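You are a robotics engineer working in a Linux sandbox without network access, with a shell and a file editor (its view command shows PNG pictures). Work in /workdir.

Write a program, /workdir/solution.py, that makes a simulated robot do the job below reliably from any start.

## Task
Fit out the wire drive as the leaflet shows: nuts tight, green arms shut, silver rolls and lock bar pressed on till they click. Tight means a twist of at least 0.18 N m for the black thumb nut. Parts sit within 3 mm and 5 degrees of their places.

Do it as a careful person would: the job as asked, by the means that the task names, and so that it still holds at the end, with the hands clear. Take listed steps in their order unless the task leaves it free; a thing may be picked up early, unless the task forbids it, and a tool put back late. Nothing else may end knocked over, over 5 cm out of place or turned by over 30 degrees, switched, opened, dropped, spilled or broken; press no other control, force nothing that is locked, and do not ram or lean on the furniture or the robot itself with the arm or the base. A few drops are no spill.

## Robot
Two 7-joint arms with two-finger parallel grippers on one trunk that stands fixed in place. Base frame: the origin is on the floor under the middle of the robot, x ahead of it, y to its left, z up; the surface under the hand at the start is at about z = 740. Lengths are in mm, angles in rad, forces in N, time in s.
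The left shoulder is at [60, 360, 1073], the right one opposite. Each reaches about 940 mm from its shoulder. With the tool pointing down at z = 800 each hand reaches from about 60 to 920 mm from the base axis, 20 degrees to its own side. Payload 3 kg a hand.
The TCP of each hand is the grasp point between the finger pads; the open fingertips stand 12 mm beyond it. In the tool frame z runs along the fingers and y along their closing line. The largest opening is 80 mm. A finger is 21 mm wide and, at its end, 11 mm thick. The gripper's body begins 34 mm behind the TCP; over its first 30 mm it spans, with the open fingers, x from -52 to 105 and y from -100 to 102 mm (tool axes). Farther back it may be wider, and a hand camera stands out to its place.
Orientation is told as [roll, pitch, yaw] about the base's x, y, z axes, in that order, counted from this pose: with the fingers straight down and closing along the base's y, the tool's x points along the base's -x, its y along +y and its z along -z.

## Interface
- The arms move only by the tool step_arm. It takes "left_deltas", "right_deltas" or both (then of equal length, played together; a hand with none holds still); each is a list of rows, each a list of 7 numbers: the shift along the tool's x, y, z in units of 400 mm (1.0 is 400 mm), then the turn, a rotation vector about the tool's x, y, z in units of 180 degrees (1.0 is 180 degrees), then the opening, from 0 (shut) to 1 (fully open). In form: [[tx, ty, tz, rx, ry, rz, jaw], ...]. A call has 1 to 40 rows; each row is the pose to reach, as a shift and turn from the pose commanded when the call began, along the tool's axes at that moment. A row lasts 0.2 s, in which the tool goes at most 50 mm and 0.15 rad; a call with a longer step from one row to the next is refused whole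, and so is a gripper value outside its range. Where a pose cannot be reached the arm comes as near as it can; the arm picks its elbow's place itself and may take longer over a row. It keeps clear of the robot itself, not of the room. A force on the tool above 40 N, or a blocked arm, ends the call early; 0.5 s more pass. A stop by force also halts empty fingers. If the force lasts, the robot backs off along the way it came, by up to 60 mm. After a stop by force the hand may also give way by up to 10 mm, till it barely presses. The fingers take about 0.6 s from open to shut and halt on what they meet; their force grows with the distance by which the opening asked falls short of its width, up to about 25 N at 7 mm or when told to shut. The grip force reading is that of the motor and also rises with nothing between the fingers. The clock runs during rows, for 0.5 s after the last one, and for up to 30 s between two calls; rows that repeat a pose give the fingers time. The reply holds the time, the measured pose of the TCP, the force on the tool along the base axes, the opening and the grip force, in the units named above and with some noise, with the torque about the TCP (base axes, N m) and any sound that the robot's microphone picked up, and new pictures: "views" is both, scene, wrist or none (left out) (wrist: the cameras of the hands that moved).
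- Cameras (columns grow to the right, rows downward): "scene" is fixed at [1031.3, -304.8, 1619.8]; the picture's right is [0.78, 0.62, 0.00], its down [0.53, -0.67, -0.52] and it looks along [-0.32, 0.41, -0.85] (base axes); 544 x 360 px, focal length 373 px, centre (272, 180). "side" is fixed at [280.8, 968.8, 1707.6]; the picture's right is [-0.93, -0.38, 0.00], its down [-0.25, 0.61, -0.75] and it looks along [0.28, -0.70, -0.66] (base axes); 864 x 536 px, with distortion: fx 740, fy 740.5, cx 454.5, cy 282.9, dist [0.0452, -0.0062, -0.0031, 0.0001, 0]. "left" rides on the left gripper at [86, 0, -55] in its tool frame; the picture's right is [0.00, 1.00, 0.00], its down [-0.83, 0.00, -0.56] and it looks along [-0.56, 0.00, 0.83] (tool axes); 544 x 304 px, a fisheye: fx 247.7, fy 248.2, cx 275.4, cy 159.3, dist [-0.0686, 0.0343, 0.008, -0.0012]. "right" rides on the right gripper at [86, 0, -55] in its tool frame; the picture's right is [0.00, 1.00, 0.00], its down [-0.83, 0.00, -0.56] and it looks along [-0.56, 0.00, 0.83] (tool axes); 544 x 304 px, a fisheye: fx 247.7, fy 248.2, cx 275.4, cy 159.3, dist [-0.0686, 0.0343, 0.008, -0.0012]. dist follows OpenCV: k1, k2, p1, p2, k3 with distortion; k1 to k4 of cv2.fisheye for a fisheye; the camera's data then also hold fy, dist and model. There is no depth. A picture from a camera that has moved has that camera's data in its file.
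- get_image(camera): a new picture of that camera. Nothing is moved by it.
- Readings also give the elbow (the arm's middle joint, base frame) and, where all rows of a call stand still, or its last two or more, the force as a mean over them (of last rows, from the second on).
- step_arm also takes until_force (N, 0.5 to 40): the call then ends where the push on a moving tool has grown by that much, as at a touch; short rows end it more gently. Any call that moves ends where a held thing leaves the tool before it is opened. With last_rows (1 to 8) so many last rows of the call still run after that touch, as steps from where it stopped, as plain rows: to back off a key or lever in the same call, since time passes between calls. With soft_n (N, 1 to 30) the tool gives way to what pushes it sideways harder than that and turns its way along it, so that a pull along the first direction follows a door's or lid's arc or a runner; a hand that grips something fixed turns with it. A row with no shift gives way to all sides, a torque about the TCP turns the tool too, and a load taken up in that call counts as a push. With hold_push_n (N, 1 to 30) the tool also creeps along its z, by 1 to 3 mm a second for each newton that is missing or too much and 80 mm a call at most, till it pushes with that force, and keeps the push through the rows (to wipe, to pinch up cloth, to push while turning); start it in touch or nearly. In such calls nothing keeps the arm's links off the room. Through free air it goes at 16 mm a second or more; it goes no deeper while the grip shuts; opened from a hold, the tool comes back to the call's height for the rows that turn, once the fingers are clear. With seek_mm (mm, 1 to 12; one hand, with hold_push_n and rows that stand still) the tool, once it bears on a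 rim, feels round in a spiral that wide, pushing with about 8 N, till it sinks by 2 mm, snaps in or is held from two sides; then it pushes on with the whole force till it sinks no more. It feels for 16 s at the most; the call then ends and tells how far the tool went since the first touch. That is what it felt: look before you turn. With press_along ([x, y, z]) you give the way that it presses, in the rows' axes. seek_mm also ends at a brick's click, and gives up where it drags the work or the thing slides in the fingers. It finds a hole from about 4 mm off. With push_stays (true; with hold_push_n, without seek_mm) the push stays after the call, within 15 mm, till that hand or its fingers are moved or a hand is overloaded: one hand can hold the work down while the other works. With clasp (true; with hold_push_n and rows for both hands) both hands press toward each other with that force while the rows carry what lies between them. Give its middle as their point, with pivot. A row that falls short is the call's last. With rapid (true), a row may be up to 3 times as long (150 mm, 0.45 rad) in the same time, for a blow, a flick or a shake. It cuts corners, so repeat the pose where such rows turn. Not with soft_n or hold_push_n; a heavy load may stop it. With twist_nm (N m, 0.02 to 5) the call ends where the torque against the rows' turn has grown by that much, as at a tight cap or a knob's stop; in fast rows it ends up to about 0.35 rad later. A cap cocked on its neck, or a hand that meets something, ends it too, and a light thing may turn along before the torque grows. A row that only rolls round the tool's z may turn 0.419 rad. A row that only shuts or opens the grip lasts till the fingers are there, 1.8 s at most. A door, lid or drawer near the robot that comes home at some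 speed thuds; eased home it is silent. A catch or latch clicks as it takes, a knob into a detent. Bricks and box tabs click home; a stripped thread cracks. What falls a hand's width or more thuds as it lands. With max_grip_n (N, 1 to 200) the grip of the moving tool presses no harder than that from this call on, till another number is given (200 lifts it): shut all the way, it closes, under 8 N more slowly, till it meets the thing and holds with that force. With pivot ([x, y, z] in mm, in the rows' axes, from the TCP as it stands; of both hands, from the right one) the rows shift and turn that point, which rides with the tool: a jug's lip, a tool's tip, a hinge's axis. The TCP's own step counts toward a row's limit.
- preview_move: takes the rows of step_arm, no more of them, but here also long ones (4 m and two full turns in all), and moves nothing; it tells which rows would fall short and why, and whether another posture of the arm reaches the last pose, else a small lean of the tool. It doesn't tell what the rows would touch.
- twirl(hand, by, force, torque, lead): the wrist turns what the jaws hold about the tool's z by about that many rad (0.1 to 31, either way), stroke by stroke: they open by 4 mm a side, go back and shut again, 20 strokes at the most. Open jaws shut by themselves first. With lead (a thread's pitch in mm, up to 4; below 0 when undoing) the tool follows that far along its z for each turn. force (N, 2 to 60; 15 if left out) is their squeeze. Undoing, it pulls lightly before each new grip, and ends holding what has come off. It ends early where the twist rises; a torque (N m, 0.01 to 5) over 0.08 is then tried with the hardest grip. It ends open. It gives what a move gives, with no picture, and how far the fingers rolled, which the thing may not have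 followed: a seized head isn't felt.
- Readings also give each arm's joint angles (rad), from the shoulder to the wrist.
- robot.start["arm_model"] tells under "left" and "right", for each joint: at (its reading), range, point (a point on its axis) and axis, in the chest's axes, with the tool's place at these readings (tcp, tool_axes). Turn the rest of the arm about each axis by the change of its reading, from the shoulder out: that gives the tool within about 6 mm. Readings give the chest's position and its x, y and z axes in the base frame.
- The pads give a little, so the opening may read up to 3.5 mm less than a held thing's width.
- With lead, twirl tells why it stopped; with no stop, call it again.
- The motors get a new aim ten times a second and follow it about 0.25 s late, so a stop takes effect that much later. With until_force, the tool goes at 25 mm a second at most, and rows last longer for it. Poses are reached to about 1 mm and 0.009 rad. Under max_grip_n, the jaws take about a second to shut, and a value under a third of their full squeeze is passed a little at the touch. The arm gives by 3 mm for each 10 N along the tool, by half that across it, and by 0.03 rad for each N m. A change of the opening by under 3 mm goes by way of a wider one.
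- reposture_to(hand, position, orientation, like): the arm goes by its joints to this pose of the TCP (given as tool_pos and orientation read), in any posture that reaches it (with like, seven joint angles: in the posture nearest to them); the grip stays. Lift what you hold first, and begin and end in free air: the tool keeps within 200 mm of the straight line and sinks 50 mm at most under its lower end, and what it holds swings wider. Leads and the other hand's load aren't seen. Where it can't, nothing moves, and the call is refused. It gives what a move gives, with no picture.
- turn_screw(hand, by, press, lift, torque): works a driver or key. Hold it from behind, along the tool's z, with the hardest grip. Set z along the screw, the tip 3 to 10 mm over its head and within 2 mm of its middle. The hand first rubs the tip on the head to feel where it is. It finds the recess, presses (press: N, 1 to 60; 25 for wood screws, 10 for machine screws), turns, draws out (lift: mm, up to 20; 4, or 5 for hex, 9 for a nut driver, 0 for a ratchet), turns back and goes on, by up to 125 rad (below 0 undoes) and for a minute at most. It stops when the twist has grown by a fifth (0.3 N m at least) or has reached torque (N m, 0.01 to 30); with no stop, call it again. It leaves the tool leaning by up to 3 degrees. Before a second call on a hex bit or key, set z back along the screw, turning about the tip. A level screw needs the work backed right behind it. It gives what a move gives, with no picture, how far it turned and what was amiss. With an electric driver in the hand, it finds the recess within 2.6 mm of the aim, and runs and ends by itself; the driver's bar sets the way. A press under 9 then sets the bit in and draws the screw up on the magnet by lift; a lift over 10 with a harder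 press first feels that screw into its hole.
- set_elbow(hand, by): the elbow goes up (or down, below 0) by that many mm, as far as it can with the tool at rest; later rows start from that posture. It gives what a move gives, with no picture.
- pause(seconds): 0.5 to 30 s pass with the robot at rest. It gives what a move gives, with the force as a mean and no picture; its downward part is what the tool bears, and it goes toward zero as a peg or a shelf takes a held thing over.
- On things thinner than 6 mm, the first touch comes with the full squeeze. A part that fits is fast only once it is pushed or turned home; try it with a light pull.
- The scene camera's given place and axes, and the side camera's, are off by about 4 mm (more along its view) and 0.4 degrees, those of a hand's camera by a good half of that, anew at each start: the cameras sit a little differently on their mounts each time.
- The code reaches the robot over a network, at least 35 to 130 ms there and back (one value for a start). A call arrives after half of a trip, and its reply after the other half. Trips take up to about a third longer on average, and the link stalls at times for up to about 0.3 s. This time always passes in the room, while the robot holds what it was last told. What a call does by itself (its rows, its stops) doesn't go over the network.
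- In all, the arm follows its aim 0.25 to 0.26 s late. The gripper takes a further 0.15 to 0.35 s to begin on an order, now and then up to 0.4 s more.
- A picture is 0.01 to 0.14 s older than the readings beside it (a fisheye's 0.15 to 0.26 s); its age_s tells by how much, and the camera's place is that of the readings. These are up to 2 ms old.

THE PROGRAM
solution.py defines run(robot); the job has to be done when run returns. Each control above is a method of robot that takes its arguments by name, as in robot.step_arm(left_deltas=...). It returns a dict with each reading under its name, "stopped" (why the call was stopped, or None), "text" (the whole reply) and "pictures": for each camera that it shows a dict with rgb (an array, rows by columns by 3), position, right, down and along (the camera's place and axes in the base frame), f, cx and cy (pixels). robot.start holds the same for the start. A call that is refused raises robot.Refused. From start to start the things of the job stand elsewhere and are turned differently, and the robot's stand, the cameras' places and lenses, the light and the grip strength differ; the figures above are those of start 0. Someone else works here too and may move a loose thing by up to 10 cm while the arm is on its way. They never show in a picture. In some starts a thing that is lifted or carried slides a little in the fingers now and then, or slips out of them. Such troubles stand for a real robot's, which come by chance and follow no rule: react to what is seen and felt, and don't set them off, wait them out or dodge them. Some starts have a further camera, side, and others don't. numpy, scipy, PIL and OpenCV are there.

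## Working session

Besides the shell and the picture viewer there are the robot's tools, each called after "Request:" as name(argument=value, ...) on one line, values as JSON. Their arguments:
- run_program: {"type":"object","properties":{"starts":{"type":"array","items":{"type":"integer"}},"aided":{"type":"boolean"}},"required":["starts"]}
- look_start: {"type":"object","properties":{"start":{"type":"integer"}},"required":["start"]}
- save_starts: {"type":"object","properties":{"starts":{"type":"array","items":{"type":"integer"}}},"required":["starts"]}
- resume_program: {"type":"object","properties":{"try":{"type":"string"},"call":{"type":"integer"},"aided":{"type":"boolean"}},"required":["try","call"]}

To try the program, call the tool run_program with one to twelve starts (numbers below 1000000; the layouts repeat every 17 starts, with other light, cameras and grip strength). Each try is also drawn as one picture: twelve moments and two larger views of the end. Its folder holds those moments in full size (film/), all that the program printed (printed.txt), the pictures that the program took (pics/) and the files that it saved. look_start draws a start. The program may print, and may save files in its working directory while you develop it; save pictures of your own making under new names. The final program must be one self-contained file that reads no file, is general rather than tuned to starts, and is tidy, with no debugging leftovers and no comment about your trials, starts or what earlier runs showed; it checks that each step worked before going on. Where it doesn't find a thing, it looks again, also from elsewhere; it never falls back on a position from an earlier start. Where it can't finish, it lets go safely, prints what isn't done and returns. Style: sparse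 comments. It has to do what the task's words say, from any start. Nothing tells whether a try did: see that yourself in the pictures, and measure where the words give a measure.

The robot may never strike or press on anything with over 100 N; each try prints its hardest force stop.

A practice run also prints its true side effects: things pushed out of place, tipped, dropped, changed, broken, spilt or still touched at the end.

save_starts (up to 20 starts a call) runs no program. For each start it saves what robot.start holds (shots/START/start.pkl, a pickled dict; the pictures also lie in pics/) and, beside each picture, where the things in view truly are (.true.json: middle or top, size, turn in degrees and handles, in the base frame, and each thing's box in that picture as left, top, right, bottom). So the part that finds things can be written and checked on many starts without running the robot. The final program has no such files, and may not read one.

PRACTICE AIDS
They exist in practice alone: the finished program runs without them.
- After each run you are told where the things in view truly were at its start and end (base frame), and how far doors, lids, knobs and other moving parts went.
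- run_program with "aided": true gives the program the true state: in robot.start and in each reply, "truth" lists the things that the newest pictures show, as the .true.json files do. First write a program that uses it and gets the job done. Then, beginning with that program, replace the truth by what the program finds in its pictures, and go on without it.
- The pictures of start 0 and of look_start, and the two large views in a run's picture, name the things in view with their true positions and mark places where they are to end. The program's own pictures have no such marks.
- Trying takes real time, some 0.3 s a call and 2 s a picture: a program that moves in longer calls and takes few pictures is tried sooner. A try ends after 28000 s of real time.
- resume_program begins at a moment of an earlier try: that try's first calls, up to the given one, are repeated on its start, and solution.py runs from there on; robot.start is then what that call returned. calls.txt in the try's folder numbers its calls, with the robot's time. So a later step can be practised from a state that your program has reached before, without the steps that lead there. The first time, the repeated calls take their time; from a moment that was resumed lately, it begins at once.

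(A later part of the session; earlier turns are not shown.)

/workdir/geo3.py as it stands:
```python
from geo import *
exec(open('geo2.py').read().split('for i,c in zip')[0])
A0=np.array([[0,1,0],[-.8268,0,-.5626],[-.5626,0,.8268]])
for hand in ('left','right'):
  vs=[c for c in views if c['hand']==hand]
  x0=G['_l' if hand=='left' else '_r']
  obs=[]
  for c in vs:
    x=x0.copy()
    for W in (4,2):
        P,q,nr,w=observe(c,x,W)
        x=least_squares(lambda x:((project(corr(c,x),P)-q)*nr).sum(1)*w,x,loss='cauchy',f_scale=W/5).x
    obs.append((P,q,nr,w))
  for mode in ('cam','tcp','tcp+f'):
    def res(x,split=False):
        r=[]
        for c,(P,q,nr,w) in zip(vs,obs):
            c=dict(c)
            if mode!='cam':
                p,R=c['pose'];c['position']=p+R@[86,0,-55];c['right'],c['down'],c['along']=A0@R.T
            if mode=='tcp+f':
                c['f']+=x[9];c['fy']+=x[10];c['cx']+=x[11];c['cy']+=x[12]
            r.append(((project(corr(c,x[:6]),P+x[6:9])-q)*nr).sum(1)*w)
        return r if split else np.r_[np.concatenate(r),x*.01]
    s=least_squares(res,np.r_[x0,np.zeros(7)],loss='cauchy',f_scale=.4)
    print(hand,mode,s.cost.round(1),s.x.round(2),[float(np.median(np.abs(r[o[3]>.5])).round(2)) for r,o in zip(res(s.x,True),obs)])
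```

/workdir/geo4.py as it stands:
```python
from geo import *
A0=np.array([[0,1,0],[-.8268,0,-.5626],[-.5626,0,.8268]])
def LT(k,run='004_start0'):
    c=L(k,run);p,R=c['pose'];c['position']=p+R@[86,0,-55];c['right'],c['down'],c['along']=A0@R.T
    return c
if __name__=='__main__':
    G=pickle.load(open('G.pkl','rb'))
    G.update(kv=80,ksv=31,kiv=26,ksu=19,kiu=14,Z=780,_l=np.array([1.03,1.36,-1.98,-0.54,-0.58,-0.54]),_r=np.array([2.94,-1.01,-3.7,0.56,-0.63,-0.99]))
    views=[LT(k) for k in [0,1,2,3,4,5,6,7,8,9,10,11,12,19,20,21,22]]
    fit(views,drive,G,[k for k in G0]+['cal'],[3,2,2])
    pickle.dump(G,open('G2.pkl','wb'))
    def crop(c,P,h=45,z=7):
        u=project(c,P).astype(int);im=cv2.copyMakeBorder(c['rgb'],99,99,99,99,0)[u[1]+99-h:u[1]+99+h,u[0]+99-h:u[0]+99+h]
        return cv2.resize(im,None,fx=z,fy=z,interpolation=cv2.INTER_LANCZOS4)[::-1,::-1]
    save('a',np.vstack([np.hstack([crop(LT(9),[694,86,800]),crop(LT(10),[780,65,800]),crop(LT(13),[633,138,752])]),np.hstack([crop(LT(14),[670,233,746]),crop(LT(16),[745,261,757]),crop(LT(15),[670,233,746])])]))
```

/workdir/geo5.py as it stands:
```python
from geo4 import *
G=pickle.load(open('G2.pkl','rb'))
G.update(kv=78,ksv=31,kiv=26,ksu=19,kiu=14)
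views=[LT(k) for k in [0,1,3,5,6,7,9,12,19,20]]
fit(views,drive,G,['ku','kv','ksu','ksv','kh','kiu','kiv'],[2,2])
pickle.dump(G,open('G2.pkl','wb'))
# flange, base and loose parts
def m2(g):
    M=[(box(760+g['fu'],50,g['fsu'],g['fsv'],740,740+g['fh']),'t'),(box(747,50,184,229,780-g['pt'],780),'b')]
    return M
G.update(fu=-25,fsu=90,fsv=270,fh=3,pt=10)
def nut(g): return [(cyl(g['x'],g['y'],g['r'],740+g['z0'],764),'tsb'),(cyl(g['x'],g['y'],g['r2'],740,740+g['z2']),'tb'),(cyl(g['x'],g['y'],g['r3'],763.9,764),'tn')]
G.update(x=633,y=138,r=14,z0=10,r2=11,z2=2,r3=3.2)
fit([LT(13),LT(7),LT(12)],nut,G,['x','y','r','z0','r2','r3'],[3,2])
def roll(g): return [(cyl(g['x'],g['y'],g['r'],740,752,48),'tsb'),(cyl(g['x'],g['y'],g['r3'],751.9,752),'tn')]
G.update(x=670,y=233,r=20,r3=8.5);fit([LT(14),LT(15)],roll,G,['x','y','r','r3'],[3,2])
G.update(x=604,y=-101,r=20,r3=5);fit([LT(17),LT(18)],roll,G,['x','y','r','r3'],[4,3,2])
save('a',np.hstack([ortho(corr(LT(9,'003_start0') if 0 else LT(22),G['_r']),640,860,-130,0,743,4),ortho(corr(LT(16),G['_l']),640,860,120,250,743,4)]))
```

View /workdir/v/a.png

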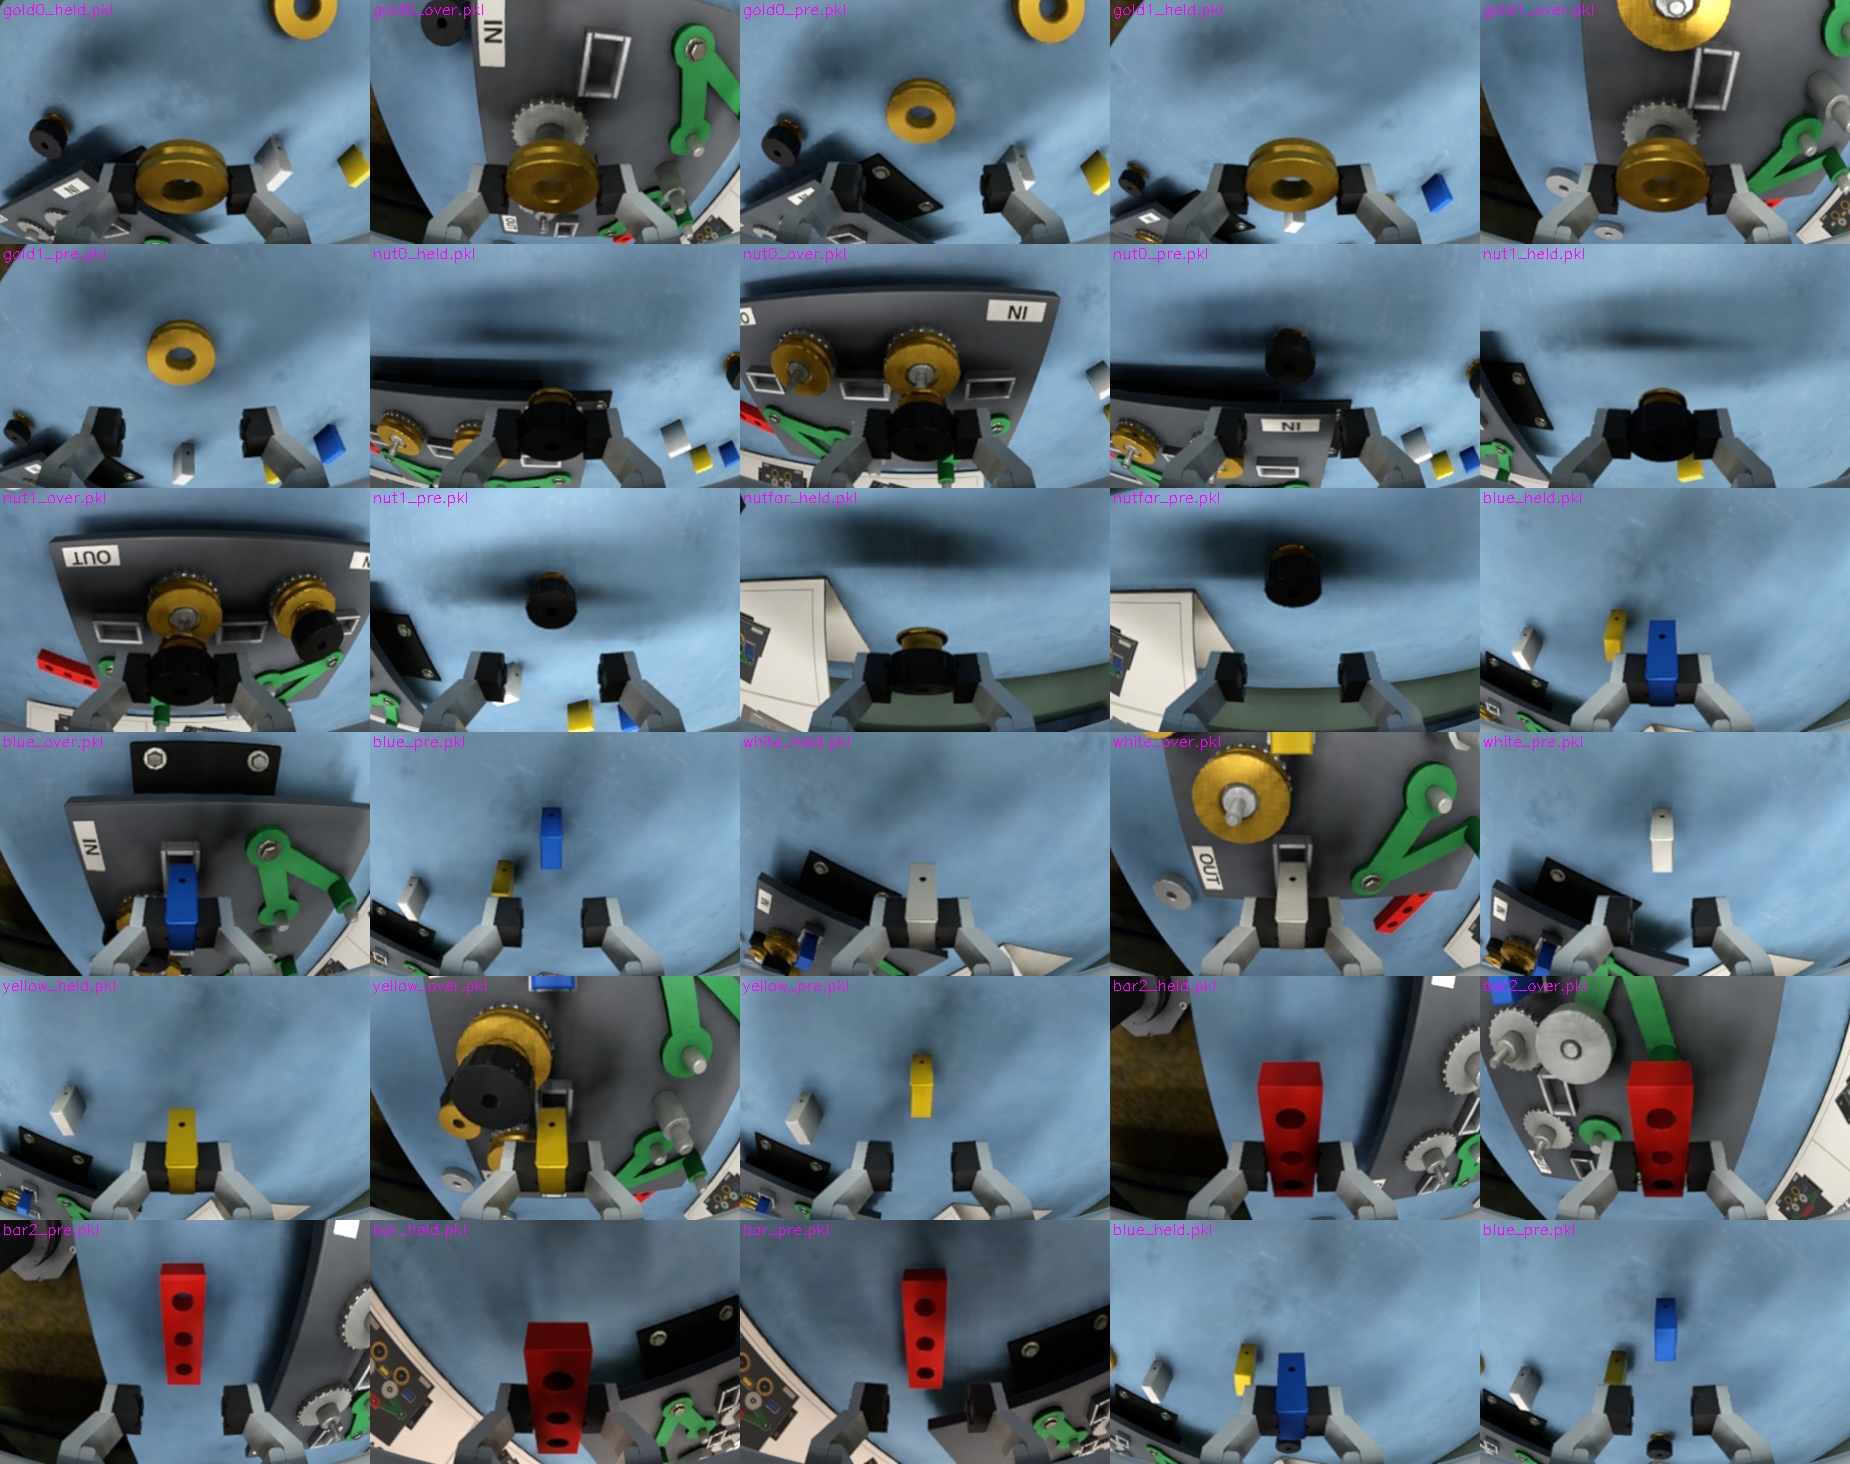

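```bash
mkdir -p /workdir/src /workdir/old && cd /workdir && mv geo2.py geo3.py geo5.py lib0.py lib1.py G.pkl old/ && cat > src/a_shapes.py <<'E'
"""Fits out the wire drive: gold rolls, thumb nuts, guides, arms, silver rolls, lock bar.

Lengths are in mm and angles in rad. Poses are 4x4 matrices in the base frame; a tool
pose is also written as a stance, (x, y, z, yaw, pitch).
"""
import itertools
from dataclasses import dataclass

import cv2
import numpy as np
from scipy import ndimage
from scipy.optimize import least_squares
from scipy.spatial.transform import Rotation

PI = np.pi
TOOL_DOWN = np.diag([-1.0, 1.0, -1.0, 1.0])


class GiveUp(Exception):
    pass


# ---------------------------------------------------------------- geometry

def frame(x=0.0, y=0.0, z=0.0, yaw=0.0, pitch=0.0, roll=0.0):
    cy, sy, cp, sp = np.cos(yaw), np.sin(yaw), np.cos(pitch), np.sin(pitch)
    cr, sr = np.cos(roll), np.sin(roll)
    return np.array([[cy * cp, cy * sp * sr - sy * cr, cy * sp * cr + sy * sr, x],
                     [sy * cp, sy * sp * sr + cy * cr, sy * sp * cr - cy * sr, y],
                     [-sp, cp * sr, cp * cr, z],
                     [0, 0, 0, 1.0]])


def nudge(shift, rotation):
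    pose = frame(*shift)
    pose[:3, :3] = Rotation.from_rotvec(rotation).as_matrix()
    return pose


def tool_frame(stance):
    return frame(*stance) @ TOOL_DOWN


def inverse(pose):
    return np.linalg.inv(pose)


def apply(pose, points):
    return np.asarray(points, float) @ pose[:3, :3].T + pose[:3, 3]


def rotation_vector(pose):
    return Rotation.from_matrix(pose[:3, :3]).as_rotvec()


def heading(vector):
    return np.arctan2(vector[1], vector[0])


def wrap(angle, period=2 * PI):
    return (angle + period / 2) % period - period / 2


def length(vectors):
    return np.linalg.norm(vectors, axis=-1)


def lattice(*axes):
    return np.array(list(itertools.product(*axes)), float)


class Prism:
    """An upright convex solid; edges names those that show: top, bottom, sides."""

    def __init__(self, outline, low, high, edges, solid):
        self.outline, self.low, self.high = outline, low, high
        self.edges, self.solid = edges, solid
        count = len(outline)
        self.corners = np.c_[np.tile(outline, (2, 1)), np.repeat([low, high], count)]
        self.sides = np.roll(outline, -1, 0) - outline
        walls = np.c_[self.sides[:, 1], -self.sides[:, 0], np.zeros(count)]
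        walls /= length(walls)[:, None]
        self.normals = np.vstack([walls, [0, 0, 1], [0, 0, -1]])
        self.offsets = np.r_[(walls[:, :2] * outline).sum(1), high, -low]

    def hides(self, points, eye):
        outside = points @ self.normals.T - self.offsets + 0.25
        rate = (eye - points) @ self.normals.T
        crossing = -outside / np.where(rate == 0, 1e-9, rate)
        return np.where(rate < 0, crossing, 0).max(1) < np.where(rate >= 0, crossing, 1).min(1)

    def edge_points(self, eye, spacing):
        """Rows of (point, direction) along the edges that can be seen from the eye."""
        facing = self.normals @ eye > self.offsets
        walls, lines = facing[:-2], []
        for i, (corner, side) in enumerate(zip(self.outline, self.sides)):
            if 't' in self.edges and (walls[i] or facing[-2]):
                lines.append((*corner, self.high, *side, 0))
            if 'b' in self.edges and (walls[i] or facing[-1]):
                lines.append((*corner, self.low, *side, 0))
            if 's' in self.edges and walls[i] != walls[i - 1]:
                lines.append((*corner, self.low, 0, 0, self.high - self.low))
        rows = []
        for line in np.array(lines):
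            size = length(line[3:])
            count = max(1, int(size / spacing))
            rows += [(*(line[:3] + line[3:] * (k + 0.5) / count), *line[3:] / size)
                     for k in range(count)]
        return np.array(rows).reshape(-1, 6)


def disc(x, y, radius, low, high, edges='', solid=True):
    count = 36 if radius > 10 else 18
    angles = np.arange(count) * 2 * PI / count
    outline = np.c_[x + radius * np.cos(angles), y + radius * np.sin(angles)]
    return Prism(outline, low, high, edges, solid)


def block(x, y, long, wide, low, high, edges='', solid=True, yaw=0.0):
    corners = np.array([[1, -1, 0], [1, 1, 0], [-1, 1, 0], [-1, -1, 0]]) * [long / 2, wide / 2, 0]
    return Prism(apply(frame(x, y, 0, yaw), corners)[:, :2], low, high, edges, solid)


def link(end, wide, low, high, edges):
    return block(end[0] / 2, end[1] / 2, length(end), wide, low, high, edges, yaw=heading(end))


# ---------------------------------------------------------------- the kit

@dataclass(eq=False)
class Kind:
    name: str
    colour: str
    size: tuple
    shapes: list
    grip_height: float
    round: bool = False

    @property
    def corners(self):
        return np.vstack([shape.corners for shape in self.shapes if shape.solid])


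def roll(name, colour, bore):
    shapes = [disc(0, 0, 19.7, -6, 6, 'tb'), disc(0, 0, bore, 5.9, 6, 't', solid=False)]
    return Kind(name, colour, (40, 40, 12), shapes, 8.5, round=True)


def guide(colour, shade):
    return Kind(colour + ' guide', shade, (24, 12, 34), [block(0, 0, 24, 12, -17, 17, 'tbs')], 12)


GOLD = roll('gold roll', 'yellow', 8.8)
SILVER = roll('silver roll', 'pale', 5.4)
NUT = Kind('thumb nut', 'dark', (28, 28, 24),
           [disc(0, 0, 13.8, -1.3, 12, 'tbs'), disc(0, 0, 11.3, -12, -9.5, 'b'),
            disc(0, 0, 8, -9.5, -1.3)], 8.5, round=True)
BLUE, YELLOW, WHITE = guide('blue', 'blue'), guide('yellow', 'yellow'), guide('white', 'pale')
BAR = Kind('lock bar', 'red', (78, 22, 16),
           [block(0, 0, 78, 22, -8, 8, 'tbs')], 7)
KINDS = (GOLD, NUT, BLUE, YELLOW, WHITE, SILVER, BAR)

# The drive's frame lies on top of its plate, midway between the arms' pivots; x points
# from the gears to the handles and y to the side marked IN.
PLATE_HEIGHT = 40
PIVOT_Y = 92
ARM_OPEN = PI / 4
ROLL_PIN = np.array([-24.6, -55.9])
HANDLE = np.array([18.6, -67.8])


def drive_shapes():
    shapes = [block(-12.9, 0, 184.2, 228.8, -10, 0, 't'),
              block(-12.9, 0, 170, 215, -PLATE_HEIGHT, -10),
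              block(-25, 0, 96, 290, -PLATE_HEIGHT, -30),
              disc(18.8, 0, 7.9, 0, 23.9, 'tsb'), disc(18.8, 0, 4.2, 23.9, 37.5, 'ts')]
    for y in (-88.3, 88.3):
        shapes.append(block(-95, y, 12.5, 34.5, 0, 0.1, 't', solid=False))
    for y in (-36, 36):
        shapes += [disc(-65.5, y, 19.6, 0, 6.3, 't'), disc(-65.5, y, 7.6, 6.3, 17.8, 'tsb'),
                   disc(-65.5, y, 2.9, 17.8, 32, 'ts')]
    for y in (-78, 0, 78):
        shapes += [block(-45.1, y, 18.7, 30.7, 0, 9.2, 't'),
                   block(-45.1, y, 14, 25.9, 9.1, 9.2, 't', solid=False)]
    return shapes


def arm_shapes(side):
    pin, handle = ROLL_PIN * [1, side], HANDLE * [1, side]
    return [disc(0, 0, 12, 0, 5.9, 't'), disc(*pin, 15, 0, 5.9, 't'),
            link(pin, 16, 0, 5.9, 't'), link(handle, 13.8, 0, 5.9, 't'),
            disc(*handle, 7.8, 0, 23.6, 'ts'), disc(*handle, 4.3, 23.6, 35.6, 'ts'),
            disc(*pin, 3.9, 5.9, 19, 'ts'), disc(0, 0, 6, 5.9, 10)]


def arm_frame(side, angle):
    return frame(0, side * PIVOT_Y, 0, side * angle)


DRIVE = drive_shapes()
ARMS = {1: arm_shapes(1), -1: arm_shapes(-1)}


@dataclass(eq=False)
class Seat:
    label: str
    kind: Kind
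    place: tuple
    lead_in: float
    push: float
    clicks: bool = False


# In the leaflet's order; lead_in is the height above its place at which a part meets it.
GOLD_SEATS = [Seat('left gold roll', GOLD, (-65.5, 36, 12.2), 26, 6),
              Seat('right gold roll', GOLD, (-65.5, -36, 12.2), 26, 6)]
NUT_SEATS = [Seat('left thumb nut', NUT, (-65.5, 36, 30.2), 14, 4),
             Seat('right thumb nut', NUT, (-65.5, -36, 30.2), 14, 4)]
GUIDE_SEATS = [Seat('blue guide', BLUE, (-45.1, 78, 17), 9.2, 6),
               Seat('white guide', WHITE, (-45.1, -78, 17), 9.2, 6),
               Seat('yellow guide', YELLOW, (-45.1, 0, 17), 9.2, 6)]
SILVER_SEATS = [Seat('left silver roll', SILVER, (-24.6, 36.1, 12), 13, 12, clicks=True),
                Seat('right silver roll', SILVER, (-24.6, -36.1, 12), 13, 12, clicks=True)]
BAR_SEAT = Seat('lock bar', BAR, (18.7, 0, 32), 13.5, 12, clicks=True)


@dataclass(eq=False)
class Part:
    kind: Kind
    pose: np.ndarray
    score: float = 1.0

    @property
    def centre(self):
        return self.pose[:3, 3]

    @property
    def body(self):
        return self.kind.shapes, self.pose
E
cat > src/b_vision.py <<'E'


# ---------------------------------------------------------------- pictures

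class Camera:
    """A hand's fisheye camera; mount is its pose in the tool frame."""

    def __init__(self, picture, tool):
        self.focal = np.array([picture['f'], picture.get('fy', picture['f'])])
        self.centre = np.array([picture['cx'], picture['cy']])
        self.distortion = np.asarray(picture['dist'], float)
        pose = frame(*picture['position'])
        pose[:3, :3] = Rotation.from_matrix(
            np.array([picture['right'], picture['down'], picture['along']]).T).as_matrix()
        self.mount = inverse(tool) @ pose
        self.bench_tint = None
        self.shape = picture['rgb'].shape[:2]
        pixels = np.indices(self.shape)[::-1].transpose(1, 2, 0)
        self.rays = self.rays_through(pixels)
        self.in_lens = length(pixels - self.centre) < 255

    def bend(self, angle):
        return angle * np.polyval([*self.distortion[::-1], 1], angle ** 2)

    def rays_through(self, pixels):
        flat = (pixels - self.centre) / self.focal
        radius = length(flat) + 1e-9
        table = np.linspace(0, 1.5, 600)
        angle = np.interp(radius, self.bend(table), table)
        return np.concatenate([flat * (np.sin(angle) / radius)[..., None],
                               np.cos(angle)[..., None]], -1)

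    def project(self, points):
        radius = length(points[..., :2]) + 1e-9
        angle = np.minimum(np.arctan2(radius, points[..., 2]), 1.6)
        return points[..., :2] * (self.bend(angle) / radius)[..., None] * self.focal + self.centre


class View:
    def __init__(self, camera, rgb, tool, opening):
        self.camera, self.tool = camera, tool
        self.image = cv2.GaussianBlur(rgb.astype(np.float32), (0, 0), 0.7)
        own = np.zeros(camera.shape, np.uint8)
        for side in (1, -1):
            pad = lattice((-11, 11), (0, 13), (-9, 13))
            root = np.r_[lattice((-11, 11), (6, 13), (-8,)), lattice((-13, 13), (10, 27), (-22, -34))]
            for piece in (pad, root):
                self.paint(own, apply(tool, (piece + [0, opening / 2 - 0.5, 0]) * [1, side, 1]))
        self.clear = camera.in_lens & (grow(own, 2) == 0)
        self.clear[int(0.9 * camera.shape[0]):] = False

    @property
    def pose(self):
        return self.tool @ self.camera.mount

    @property
    def eye(self):
        return self.pose[:3, 3]

    def project(self, points):
        return self.camera.project(apply(inverse(self.pose), points))

    def on_level(self, pixels, z):
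        rays = self.camera.rays_through(np.asarray(pixels, float)) @ self.pose[:3, :3].T
        return self.eye + rays * ((z - self.eye[2]) / np.minimum(rays[..., 2:], -1e-3))

    def sample(self, image, points):
        """The image's values where the points are seen, 0 outside the picture."""
        pixels = self.project(points)
        return ndimage.map_coordinates(image, np.moveaxis(pixels, -1, 0)[::-1], order=0)

    def paint(self, canvas, points, origin=0):
        hull = cv2.convexHull(np.round((self.project(points) - origin) * 16).astype(np.int32))
        cv2.fillConvexPoly(canvas, hull, 1, shift=4)

    def cover(self, bodies):
        canvas = np.zeros(self.camera.shape, np.uint8)
        for shapes, pose in bodies:
            for shape in shapes:
                sides = [shape.corners]
                if length(shape.sides).max() > 50:
                    steps = np.tile(shape.sides, (2, 1)) @ np.eye(2, 3)
                    sides = [shape.corners + steps * k / 6 for k in range(6)]
                self.paint(canvas, apply(pose, np.vstack(sides)))
        return canvas

    def colours(self):
        """Masks by colour name; shadows keep the bench's tint, so they count as bench."""
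        logs = np.log(self.image + 3)
        tint = np.dstack([logs[..., 0] - logs[..., 1], logs[..., 2] - logs[..., 1]])
        light = self.image.mean(2)
        if self.camera.bench_tint is None:
            lit = tint[self.clear & (light > np.percentile(light, 50)) & (length(tint) > 0.12)]
            near = np.median(lit, 0)
            self.camera.bench_tint = np.median(lit[length(lit - near) < 0.1], 0)
        bench = self.camera.bench_tint
        red, blue = tint[..., 0], tint[..., 1]
        soft = cv2.GaussianBlur(tint, (0, 0), 0.8)
        blueness = soft @ bench / (bench @ bench)
        masks = {'bench': (blueness > 0.5) & (length(soft - bench) < 0.22) & (light > 8)}
        lit = light[masks['bench'] & self.clear]
        level = np.percentile(lit, 60) if lit.size > 500 else np.percentile(light, 80)
        bright = self.image.max(2) > 0.2 * level
        masks['red'] = bright & (red > 0.5) & (blue > -0.5 * red)
        masks['blue'] = bright & (blue - red > bench[1] - bench[0] + 0.45) & (blue > bench[1])
        masks['green'] = bright & (red < -0.3) & (blue < -0.2)
        masks['yellow'] = bright & (blue < -0.27) & (red > -0.15) & ~masks['red']
        grey = (blueness <= 0.5) & ~(masks['red'] | masks['green'] | masks['yellow'])
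        masks['pale'] = grey & (light > 0.48 * level)
        masks['dark'] = grey & ~masks['pale']
        return {name: mask & self.clear for name, mask in masks.items()}


def grow(mask, radius):
    size = 2 * radius + 1
    return cv2.dilate(mask.astype(np.uint8) if mask.dtype == bool else mask,
                      cv2.getStructuringElement(cv2.MORPH_ELLIPSE, (size, size)))


def hidden(points, eye, bodies, but=None):
    result = np.zeros(len(points), bool)
    for shapes, pose in bodies:
        back = inverse(pose)
        local, local_eye = apply(back, points), apply(back, eye)
        for shape in shapes:
            if shape.solid and not (shape is but[0] and pose is but[1] if but else False):
                result |= shape.hides(local, local_eye)
    return result


def nearest_edges(image, pixels, normals, reach):
    """Offset and strength of the clearest edge along each normal."""
    steps = np.arange(-reach - 1, reach + 1.01, 0.5)
    profile = 0
    for aside in (-1, 0, 1):
        start = pixels + aside * normals[:, ::-1] * [-1, 1]
        where = (start[:, None] + normals[:, None] * steps[:, None]).astype(np.float32)
        profile = profile + cv2.remap(image, where[..., 0], where[..., 1], cv2.INTER_CUBIC) / 3
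    slope = length(profile[:, 2:] - profile[:, :-2])
    before, here, after = slope[:, :-2], slope[:, 1:-1], slope[:, 2:]
    steps = steps[2:-2]
    merit = np.sqrt(here) * ((here >= after) & (here > before)) * np.exp(-(steps / reach) ** 2)
    best = np.arange(len(pixels)), merit.argmax(1)
    curve = np.minimum(before[best] - 2 * here[best] + after[best], -1e-6)
    offset = steps[best[1]] + 0.5 * np.clip(0.5 * (before[best] - after[best]) / curve, -0.5, 0.5)
    return offset, here[best] * (merit[best] > 0)


def match_edges(view, bodies, others, reach):
    """Pairs model edge points with picture edges: body index, point, pixel, normal, weight."""
    index, local, world = [], [], []
    for k, (shapes, pose) in enumerate(bodies):
        spacing = max(1.5, length(view.eye - pose[:3, 3]) / 90)
        for shape in shapes:
            rows = shape.edge_points(apply(inverse(pose), view.eye), spacing)
            ends = np.stack([apply(pose, rows[:, :3]), apply(pose, rows[:, :3] + rows[:, 3:])], 1)
            seen = view.sample(view.clear, ends[:, 0])
            seen[seen] = ~hidden(ends[seen, 0], view.eye, bodies + others, (shape, pose))
            index += [k] * seen.sum()
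            local.append(rows[seen, :3])
            world.append(ends[seen])
    if len(index) < 8:
        return None
    pixels = view.project(np.vstack(world))
    along = pixels[:, 1] - pixels[:, 0]
    normals = along[:, ::-1] * [1, -1] / (length(along)[:, None] + 1e-9)
    offset, strength = nearest_edges(view.image, pixels[:, 0], normals, reach)
    return (np.array(index), np.vstack(local), pixels[:, 0] + normals * offset[:, None], normals,
            np.clip((strength - 2) / 10, 0, 1))


def align(views, model, slack, reaches, others=()):
    """Fits the parameters of model(x) -> bodies to the edges in the views.

    The parameters start at 0 and slack tells how far each may be off. Returns them with
    the share of the model's edges that lie on an edge of the pictures.
    """
    x, share = np.zeros(len(slack)), 0.0
    for reach in reaches:
        bodies = model(x)
        matches = [(view, match_edges(view, bodies, list(others), reach)) for view in views]
        matches = [(view, match) for view, match in matches if match]
        if not matches:
            return x, 0.0

        def misses(x):
            poses = np.array([pose for _, pose in model(x)])
            result = []
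            for view, (index, points, pixels, normals, _) in matches:
                world = np.einsum('nij,nj->ni', poses[index, :3, :3], points) + poses[index, :3, 3]
                result.append(((view.project(world) - pixels) * normals).sum(1))
            return np.concatenate(result)

        def residuals(x):
            miss = misses(x) / scale
            return np.r_[weights * scale * np.sign(miss) * np.sqrt(np.log1p(miss ** 2)), x / slack]

        weights, scale = np.concatenate([match[4] for _, match in matches]), reach / 4
        x = least_squares(residuals, x, x_scale=slack, max_nfev=8).x
        share = np.mean((np.abs(misses(x)) < 1) * np.minimum(1, 3 * weights))
    model(x)
    return x, share
E
```

```text
(no output)
```

```bash
cd /workdir && python3 - <<'E'
s=open('src/b_vision.py').read()
s=s.replace("""def hidden(points, eye, bodies, but=None):""","""def hidden(points, eye, bodies):""")
s=s.replace("""            if shape.solid and not (shape is but[0] and pose is but[1] if but else False):""","""            if shape.solid:""")
s=s.replace("view.eye, bodies + others, (shape, pose))","view.eye, bodies + others)")
open('src/b_vision.py','w').write(s)
E
cat > src/c_scene.py <<'E'


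# ---------------------------------------------------------------- the bench and what is on it

CELL = 2.5
MAP_ORIGIN = np.array([250.0, -750.0])
MAP_SHAPE = (400, 640)
MAP_POINTS = np.indices(MAP_SHAPE).transpose(1, 2, 0) * CELL + MAP_ORIGIN


def map_level(z):
    return np.dstack([MAP_POINTS, np.full(MAP_SHAPE, float(z))])


def map_value(grid, points):
    cells = np.round((points[..., :2] - MAP_ORIGIN) / CELL).astype(int)
    return grid[np.clip(cells[..., 0], 0, MAP_SHAPE[0] - 1), np.clip(cells[..., 1], 0, MAP_SHAPE[1] - 1)]


def draw_outline(grid, points, origin, value):
    cells = np.round((points[:, 1::-1] - origin[::-1]) / CELL * 16).astype(np.int32)
    cv2.fillConvexPoly(grid, cv2.convexHull(cells), float(value), shift=4)


def resting_poses(kind):
    """The ways in which a part can lie, each with its lowest point at z = 0."""
    yaws = [0.0] if kind.round else np.arange(0, PI, PI / 15)
    return [frame(0, 0, kind.size[2] / 2, yaw) for yaw in yaws]


def match_outline(view, votes, known, kind, rest, pixel, z, box):
    """Slides the part's outline over a box of the picture; returns the best Part."""
    pose = frame(*view.on_level(pixel, z + rest[2, 3])[:2], z) @ rest
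    corners = view.project(apply(pose, kind.corners))
    origin = np.floor(corners.min(0)).astype(int) - 5
    width, height = np.ceil(corners.max(0)).astype(int) + 6 - origin
    if max(width, height) > 260:
        return Part(kind, pose, 0)
    inside = np.zeros((height, width), np.uint8)
    for shape in kind.shapes:
        view.paint(inside, apply(pose, shape.corners), origin)
    ring = grow(inside, 4) - grow(inside, 1)
    anchor = np.round(pixel).astype(int) - origin
    left, top = box[:2] - anchor
    rows = np.arange(top, top + box[3] + height - 1)
    cols = np.arange(left, left + box[2] + width - 1)

    def mean_under(image, stencil):
        patch = np.pad(image, 300)[np.ix_(rows + 300, cols + 300)].astype(np.float32)
        return cv2.matchTemplate(patch, stencil.astype(np.float32), cv2.TM_CCORR) / stencil.sum()

    seen, seen_ring = mean_under(known, inside), mean_under(known, ring)
    score = (mean_under(votes, inside) / np.maximum(seen, 0.75)
             - (mean_under(votes, ring) + 0.25) / (seen_ring + 0.25) + 0.2)
    row, col = np.unravel_index(score.argmax(), score.shape)
    shift = box[:2] + [col, row] - np.round(pixel)
    pose[:3, 3] = view.on_level(pixel + shift, pose[2, 3])
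    return Part(kind, pose, float(score[row, col]))


def refine_on_bench(view, part, others):
    def model(x):
        pose = frame(yaw=x[2]) @ part.pose
        pose[:3, 3] = part.centre + [x[0], x[1], 0]
        return [(part.kind.shapes, pose)]

    x, share = align([view], model, np.array([3, 3, 0.3]), (4, 2.5, 2), others)
    return Part(part.kind, model(x)[0][1], (part.score + share) / 2)


class Scene:
    def __init__(self, bench):
        self.bench = bench
        self.drive = None
        self.arm_angles = {1: ARM_OPEN, -1: ARM_OPEN}
        self.leaflet = []
        self.loose = []
        self.fitted = {}
        self.free = np.zeros(MAP_SHAPE, bool)
        self.paper_edge = np.zeros((0, 2))

    def seat_pose(self, seat):
        return self.drive @ frame(*seat.place, PI / 2)

    def drive_bodies(self, drive=None, angles=None):
        drive = self.drive if drive is None else drive
        angles = angles or self.arm_angles
        return [(DRIVE, drive)] + [(ARMS[side], drive @ arm_frame(side, angles[side])) for side in ARMS]

    def fixed_bodies(self):
        return self.drive_bodies() + [part.body for part in self.fitted.values()] + self.leaflet

    def heights(self, without=None):
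        """Height maps with the obstacles widened by 2.5, 5 and 10 mm."""
        grid = np.full(MAP_SHAPE, self.bench, np.float32)
        bodies = self.fixed_bodies() + [part.body for part in self.loose if part is not without]
        solids = [apply(pose, shape.corners) for shapes, pose in bodies for shape in shapes]
        for corners in sorted(solids, key=lambda corners: corners[:, 2].max()):
            draw_outline(grid, corners, MAP_ORIGIN, corners[:, 2].max())
        return [grow(grid, cells) for cells in (1, 2, 4)]

    def spot_drive(self, view):
        """Finds the two open green arms in a view from above."""
        z = self.bench + PLATE_HEIGHT
        green = view.sample(view.colours()['green'], map_level(z + 5)).astype(np.float32)
        best = 0.5
        for yaw in np.arange(-PI, PI, PI / 45):
            stencil = np.zeros((101, 101), np.float32)
            for shapes, pose in self.drive_bodies(frame(yaw=yaw))[1:]:
                for shape in shapes:
                    draw_outline(stencil, apply(pose, shape.corners), np.full(2, -50 * CELL), 1)
            _, score, _, (col, row) = cv2.minMaxLoc(
                cv2.matchTemplate(green + np.float32(0.01), stencil, cv2.TM_CCORR_NORMED))
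            if score > best:
                best, self.drive = score, frame(*MAP_POINTS[row + 50, col + 50], z, yaw)
        return self.drive is not None

    def fit_drive(self, views, reaches, place=False, mount=False):
        """Fits the arms' angles and, if asked, the drive's place and the camera's mount."""
        camera = views[0].camera
        drive, angles, old_mount = self.drive, self.arm_angles, camera.mount
        slack = np.r_[0.2, 0.2, np.array([20, 20, 10, 0.1])[:4 * place],
                      np.array([3, 3, 3, 0.006, 0.006, 0.006])[:6 * mount]]

        def model(x):
            self.arm_angles = {1: angles[1] + x[0], -1: angles[-1] + x[1]}
            if place:
                self.drive = drive @ frame(*x[2:6])
                self.bench = self.drive[2, 3] - PLATE_HEIGHT
            if mount:
                camera.mount = old_mount @ nudge(x[-6:-3], x[-3:])
            return self.drive_bodies()

        return align(views, model, slack, reaches, [part.body for part in self.fitted.values()])[1]

    def note_leaflet(self, view, masks, off_drive):
        """Fits the leaflet's foot to the line along which paper meets the bench."""
        labels, count = ndimage.label(masks['pale'] & off_drive)
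        depth = np.maximum(-(view.camera.rays @ view.pose[2, :3]), 0.2)
        areas = ndimage.sum(((view.eye[2] - self.bench) / view.camera.focal[0]) ** 2 / depth ** 3,
                            labels, np.arange(count + 1))
        paper = (areas > 6000)[labels] & (labels > 0)
        rows, cols = np.nonzero(paper & (grow(masks['bench'], 1) > 0))
        points = view.on_level(np.c_[cols, rows], self.bench)[:, :2]
        near = length(points - self.drive[:2, 3]) < 500
        self.paper_edge = np.unique(np.vstack([self.paper_edge, np.round(points[near] / 3) * 3]), axis=0)
        best, foot = 25, None
        for yaw in np.arange(-0.8, 0.8, 0.01):
            back = self.paper_edge @ [np.cos(yaw), np.sin(yaw)]
            counts = np.convolve(np.bincount(np.clip(back / 2, 0, None).astype(int), minlength=3), [1, 1, 1], 'same')
            if counts.max() > best:
                best, foot = counts.max(), frame(yaw=yaw) @ frame(2 * counts.argmax() + 1, 0, self.bench)
        if foot is None:
            return
        local = apply(inverse(foot), np.c_[self.paper_edge, np.full(len(self.paper_edge), self.bench)])
        middle = np.median(local[np.abs(local[:, 0]) < 4, 1])
        spans = np.arange(0, 420, CELL)
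        ends = []
        for side in (-1, 1):
            probe = apply(foot, np.c_[spans * 0 + 14, middle + side * spans, spans * 0])
            bare = np.r_[map_value(self.free, probe), True].argmax()
            ends.append(middle + side * bare * CELL)
        steps = [block(96 + 0.05 * z, np.mean(ends), 193 - 0.7 * z, ends[1] - ends[0], z, z + 12)
                 for z in range(0, 265, 12)]
        self.leaflet = [(steps, foot)]

    def note(self, view):
        """Updates the free bench, the leaflet and the loose parts from one view."""
        masks = view.colours()
        drive = self.drive_bodies() + [part.body for part in self.fitted.values()]
        off_drive = grow(view.cover(drive), 3) == 0
        plain = cv2.erode((masks['bench'] & off_drive).astype(np.uint8), np.ones((3, 3)))
        in_range = length(map_level(self.bench) - view.eye) < 3 * (view.eye[2] - self.bench)
        self.free |= (view.sample(plain, map_level(self.bench)) > 0) & in_range
        if view.eye[2] > self.bench + 180:
            self.note_leaflet(view, masks, off_drive)
        known = view.clear & off_drive & (grow(view.cover(self.leaflet), 2) == 0)
        found = self.find_parts(view, masks, known)
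        in_view = [view.sample(known, apply(part.pose, part.kind.corners)).mean() > 0.9
                   and self.in_range(view, part) for part in self.loose]
        bare = [view.sample(masks['bench'], apply(part.pose, part.kind.corners * 0.5)).mean() > 0.6
                for part in self.loose]
        self.loose = found + [
            part for part, shown, gone in zip(self.loose, in_view, bare)
            if not (shown and gone) and all(length(part.centre - new.centre) > 18 for new in found)]
        return found

    def in_range(self, view, part):
        return length(part.centre - view.eye) < min(520, 2.2 * (view.eye[2] - part.centre[2]))

    def find_parts(self, view, masks, known):
        found = []
        for colour in dict.fromkeys(kind.colour for kind in KINDS):
            mask = masks[colour] & known
            mask = cv2.morphologyEx(mask.astype(np.uint8), cv2.MORPH_OPEN, np.ones((3, 3))) > 0
            if colour == 'dark':
                mask |= masks['yellow'] & known & (grow(mask, 5) > 0)
            votes = ndimage.binary_fill_holes(mask)
            count, labels, boxes, centres = cv2.connectedComponentsWithStats(votes.astype(np.uint8))
            for k in range(1, count):
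                spot = view.on_level(centres[k], self.bench)
                area = boxes[k, 4] * (length(spot - view.eye) / view.camera.focal[0]) ** 2
                around = (grow(labels == k, 4) > 0) & ~votes
                if not 150 < area < 5000 or masks['bench'][around].mean() < 0.25:
                    continue
                for _ in range(3):
                    rows, cols = np.nonzero((labels == k) & votes)
                    if len(rows) < 0.2 * boxes[k, 4]:
                        break
                    part = max((match_outline(view, votes, known, kind, rest, np.array([cols.mean(), rows.mean()]),
                                              self.bench, boxes[k, :4])
                                for kind in KINDS if kind.colour == colour for rest in resting_poses(kind)),
                               key=lambda part: part.score)
                    if part.score < 0.55 or not self.in_range(view, part):
                        break
                    votes &= grow(view.cover([part.body]), 1) == 0
                    found.append(part)
        fixed = self.drive_bodies()
        found = [refine_on_bench(view, part, fixed + [other.body for other in found if other is not part])
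                 for part in found]
        return [part for part in found if part.score > 0.6]
E
cat > t1.py <<'E'
import sys,pickle,json,glob,time
exec(''.join(open(f).read() for f in ('src/a_shapes.py','src/b_vision.py','src/c_scene.py')))
np.set_printoptions(precision=1,suppress=True,linewidth=200)
NAMES={'gold drive roll':GOLD,'black thumb nut':NUT,'blue wire guide':BLUE,'yellow wire guide':YELLOW,'white wire guide':WHITE,'silver pressure roll':SILVER,'red lock bar':BAR}
def toolof(o,n):
    r,p,y=o[n+'_orientation'];return frame(*o[n+'_tool_pos'],y,p,r)@TOOL_DOWN
def paint(view,scene,z=2):
    m=view.colours();im=np.zeros(view.image.shape,np.uint8)
    for k,c in dict(bench=(90,130,170),red=(255,0,0),blue=(0,0,255),green=(0,200,0),yellow=(255,255,0),pale=(255,255,255),dark=(90,50,50)).items(): im[m[k]]=c
    raw=view.image.astype(np.uint8).copy()
    for b in scene.leaflet+[p.body for p in scene.loose]+scene.drive_bodies():
        cs,_=cv2.findContours(view.cover([b]),cv2.RETR_EXTERNAL,cv2.CHAIN_APPROX_NONE);cv2.drawContours(raw,cs,-1,(255,0,255),1)
    return np.hstack([raw,im])
if __name__=='__main__':
  ims=[]
  for s in map(int,sys.argv[1:]):
    o=pickle.load(open(f'shots/{s}/start.pkl','rb'));T={}
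    for f in glob.glob(f'shots/{s}/pics/*.true.json'):
        for t in json.load(open(f))['things']: T[(t['name'],tuple(t['centre']))]=t
    sc=Scene(740);t0=time.time();V=[]
    for n in ('left','right'):
        tool=toolof(o,n);p=o['pictures'][n];V.append(View(Camera(p,tool),p['rgb'],tool,80))
    ok=sc.spot_drive(V[1]) or sc.spot_drive(V[0]);d0=sc.drive[:3,3].copy() if ok else None
    if not ok: print(s,'no drive');continue
    y0=heading(sc.drive[:3,0]);sh=sc.fit_drive(V,(6,4,2),place=True);t1=time.time()
    for v in V: sc.note(v)
    out=[]
    used=set()
    for (n,c),t in T.items():
        if n in NAMES:
            c=[p for p in sc.loose if p.kind is NAMES[n] and length(p.centre-c)<15]
            if not c: out.append('MISS '+n[:6]);continue
            p=c[0];used.add(id(p));e=length(p.centre-t['centre']);ye=0 if p.kind.round else np.degrees(wrap(heading(p.pose[:3,0])-np.radians(t['yaw']),PI))
            if e>5 or abs(ye)>8 or p.score<.7: out.append(f'{n[:4]} {e:.0f}mm {ye:.0f}d s{p.score:.2f}')
    out+=[f'FALSE {p.kind.name} {p.centre} {p.score:.2f}' for p in sc.loose if id(p) not in used]
    lf=sc.leaflet and (apply(sc.leaflet[0][1],sc.leaflet[0][0][0].corners.mean(0))[:2],round(np.degrees(heading(sc.leaflet[0][1][:3,0]))-90),round(length(sc.leaflet[0][0][0].sides).max()))
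    print(s,d0,round(y0,2),sc.drive[:3,3],f'{sh:.2f} t {t1-t0:.1f} {time.time()-t1:.1f}',lf,out)
    ims.append(np.hstack([paint(v,sc) for v in V]))
  cv2.imwrite('v/a.png',np.vstack(ims[:5])[...,::-1])
E
python3 t1.py 0 1 2 3 4 5 6 7 8 9 10 11 12 13 14 15 16
```

```text
0 [760.   47.5 780. ] 0.0 [759.5  47.9 779.3] 0.71 t 1.9 1.9 (array([1028.8,  -43.1]), -88, 430) ['MISS gold d', 'MISS blue w', 'MISS yellow', 'whit 6mm 7d s0.78', 'MISS black ', 'FALSE yellow guide [661.8 227.4 756.3] 0.66']
1 [755.  50. 780.] 0.0 [756.5  49.  781.3] 0.85 t 1.6 1.4 (array([1036.3,  124.8]), -76, 435) ['MISS gold d', 'MISS blue w', 'MISS yellow', 'MISS white ', 'MISS black ', 'MISS black ', 'MISS silver', 'MISS red lo']
2 [760.  45. 780.] 0.0 [761.3  46.5 778.9] 0.82 t 1.8 1.8 (array([1000.9,  -64.7]), -85, 452) ['MISS gold d', 'MISS yellow']
3 [755.  45. 780.] 0.0 [757.8  47.5 778.7] 0.84 t 1.6 1.7 (array([1060. ,  119.3]), -98, 438) ['MISS gold d', 'MISS gold d', 'MISS blue w', 'MISS yellow', 'MISS white ', 'MISS black ', 'MISS black ', 'red  5mm -0d s0.93', 'FALSE yellow guide [591.2 194.8 755.7] 0.69']
4 [757.5  47.5 780. ] 0.0 [757.8  47.1 780.3] 0.83 t 2.0 2.9 (array([1056. ,  122.6]), -105, 468) ['MISS gold d', 'MISS gold d', 'blue 4mm -62d s0.65', 'yell 5mm 15d s0.75', 'MISS white ', 'MISS black ', 'MISS black ', 'FALSE yellow guide [610.4 129.9 757.3] 0.67', 'FALSE yellow guide [641.7 337.4 757.3] 0.64']
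5 [757.5  47.5 780. ] 0.0 [758.5  50.3 778.1] 0.73 t 1.8 2.5 (array([1045.2,   51.6]), -78, 438) ['MISS gold d', 'blue 2mm -9d s0.89', 'whit 3mm 10d s0.90', 'blac 3mm 0d s0.69', 'MISS silver', 'MISS black ', 'MISS red lo', 'FALSE white guide [ 715.7 -152.8  755.1] 0.63', 'FALSE yellow guide [642.4 345.3 755.1] 0.68']
6 [760.   47.5 780. ] 0.0 [760.5  48.8 778.4] 0.85 t 2.2 2.4 (array([975.8, -51.7]), -82, 475) ['MISS gold d', 'MISS blue w', 'MISS yellow', 'MISS white ', 'MISS black ']
7 [760.   47.5 780. ] 0.0 [761.6  50.9 775.9] 0.66 t 2.2 2.2 (array([1038.3,   88.2]), -99, 432) ['MISS gold d', 'MISS gold d', 'blue 5mm 53d s0.65', 'MISS yellow', 'MISS white ', 'MISS black ', 'MISS black ', 'silv 6mm 0d s0.93', 'MISS red lo', 'FALSE yellow guide [579.7 281.6 752.9] 0.79', 'FALSE yellow guide [671.9 230.3 752.9] 0.76']
8 [755.  50. 780.] 0.0 [757.   51.1 779.1] 0.83 t 2.1 2.2 (array([978.6,  31.6]), -87, 430) ['blue 6mm -21d s0.79', 'whit 3mm 49d s0.69', 'blac 4mm 0d s0.70', 'blac 5mm 0d s0.69', 'red  5mm -0d s0.90']
9 [760.  50. 780.] 0.0 [757.7  49.8 782.4] 0.76 t 2.2 2.4 (array([1049.2,  -37.5]), -96, 432) ['MISS gold d', 'blue 9mm -44d s0.66', 'yell 6mm 58d s0.63', 'MISS white ', 'MISS black ', 'blac 7mm 0d s0.69', 'FALSE yellow guide [689.6 372.4 759.4] 0.72']
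10 [752.5  45.  780. ] 0.0 [758.7  46.7 776. ] 0.81 t 2.1 1.8 (array([988.2,  84.7]), -89, 432) ['blue 4mm -9d s0.87', 'MISS white ', 'blac 5mm 0d s0.69', 'silv 5mm 0d s0.94', 'blac 4mm 0d s0.69', 'silv 6mm 0d s0.92', 'MISS red lo']
11 [757.5  47.5 780. ] 0.0 [760.2  49.3 775.7] 0.75 t 1.6 2.7 (array([1067.,  111.]), -89, 435) ['MISS gold d', 'whit 6mm -47d s0.63', 'silv 5mm 0d s0.89', 'MISS black ', 'silv 5mm 0d s0.94', 'red  5mm -0d s0.87', 'FALSE yellow guide [588.8 212.5 752.7] 0.69']
12 [762.5  50.  780. ] 0.0 [761.6  50.  781.7] 0.79 t 1.8 1.9 (array([1064.9,   76.9]), -99, 438) ['MISS blue w', 'MISS white ', 'MISS black ', 'blac 3mm 0d s0.66', 'MISS red lo']
13 [757.5  47.5 780. ] 0.0 [758.2  47.9 782. ] 0.77 t 2.3 2.7 (array([978.9, -27. ]), -93, 425) ['MISS gold d', 'MISS yellow', 'MISS white ', 'blac 4mm 0d s0.66', 'MISS black ', 'FALSE silver roll [584.5 345.8 748. ] 0.82']
14 [757.5  52.5 780. ] 0.0 [760.9  53.8 778.5] 0.80 t 1.6 1.8 (array([987.2, 165.2]), -88, 428) ['gold 6mm 0d s0.88', 'blue 2mm -20d s0.81', 'MISS yellow', 'whit 14mm 20d s0.70', 'MISS silver']
15 [757.5  47.5 780. ] 0.0 [759.9  48.3 778.5] 0.78 t 1.6 1.9 (array([1002.1,  121.9]), -100, 432) ['MISS blue w', 'blac 3mm 0d s0.68', 'blac 3mm 0d s0.66']
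16 [760.  50. 780.] 0.0 [762.   52.3 776.4] 0.84 t 1.5 1.5 (array([1039.6,  -38.7]), -103, 438) ['MISS gold d', 'MISS blue w', 'MISS yellow', 'MISS white ', 'MISS black ', 'MISS black ', 'FALSE yellow guide [689.9 330.4 753.4] 0.77']
```

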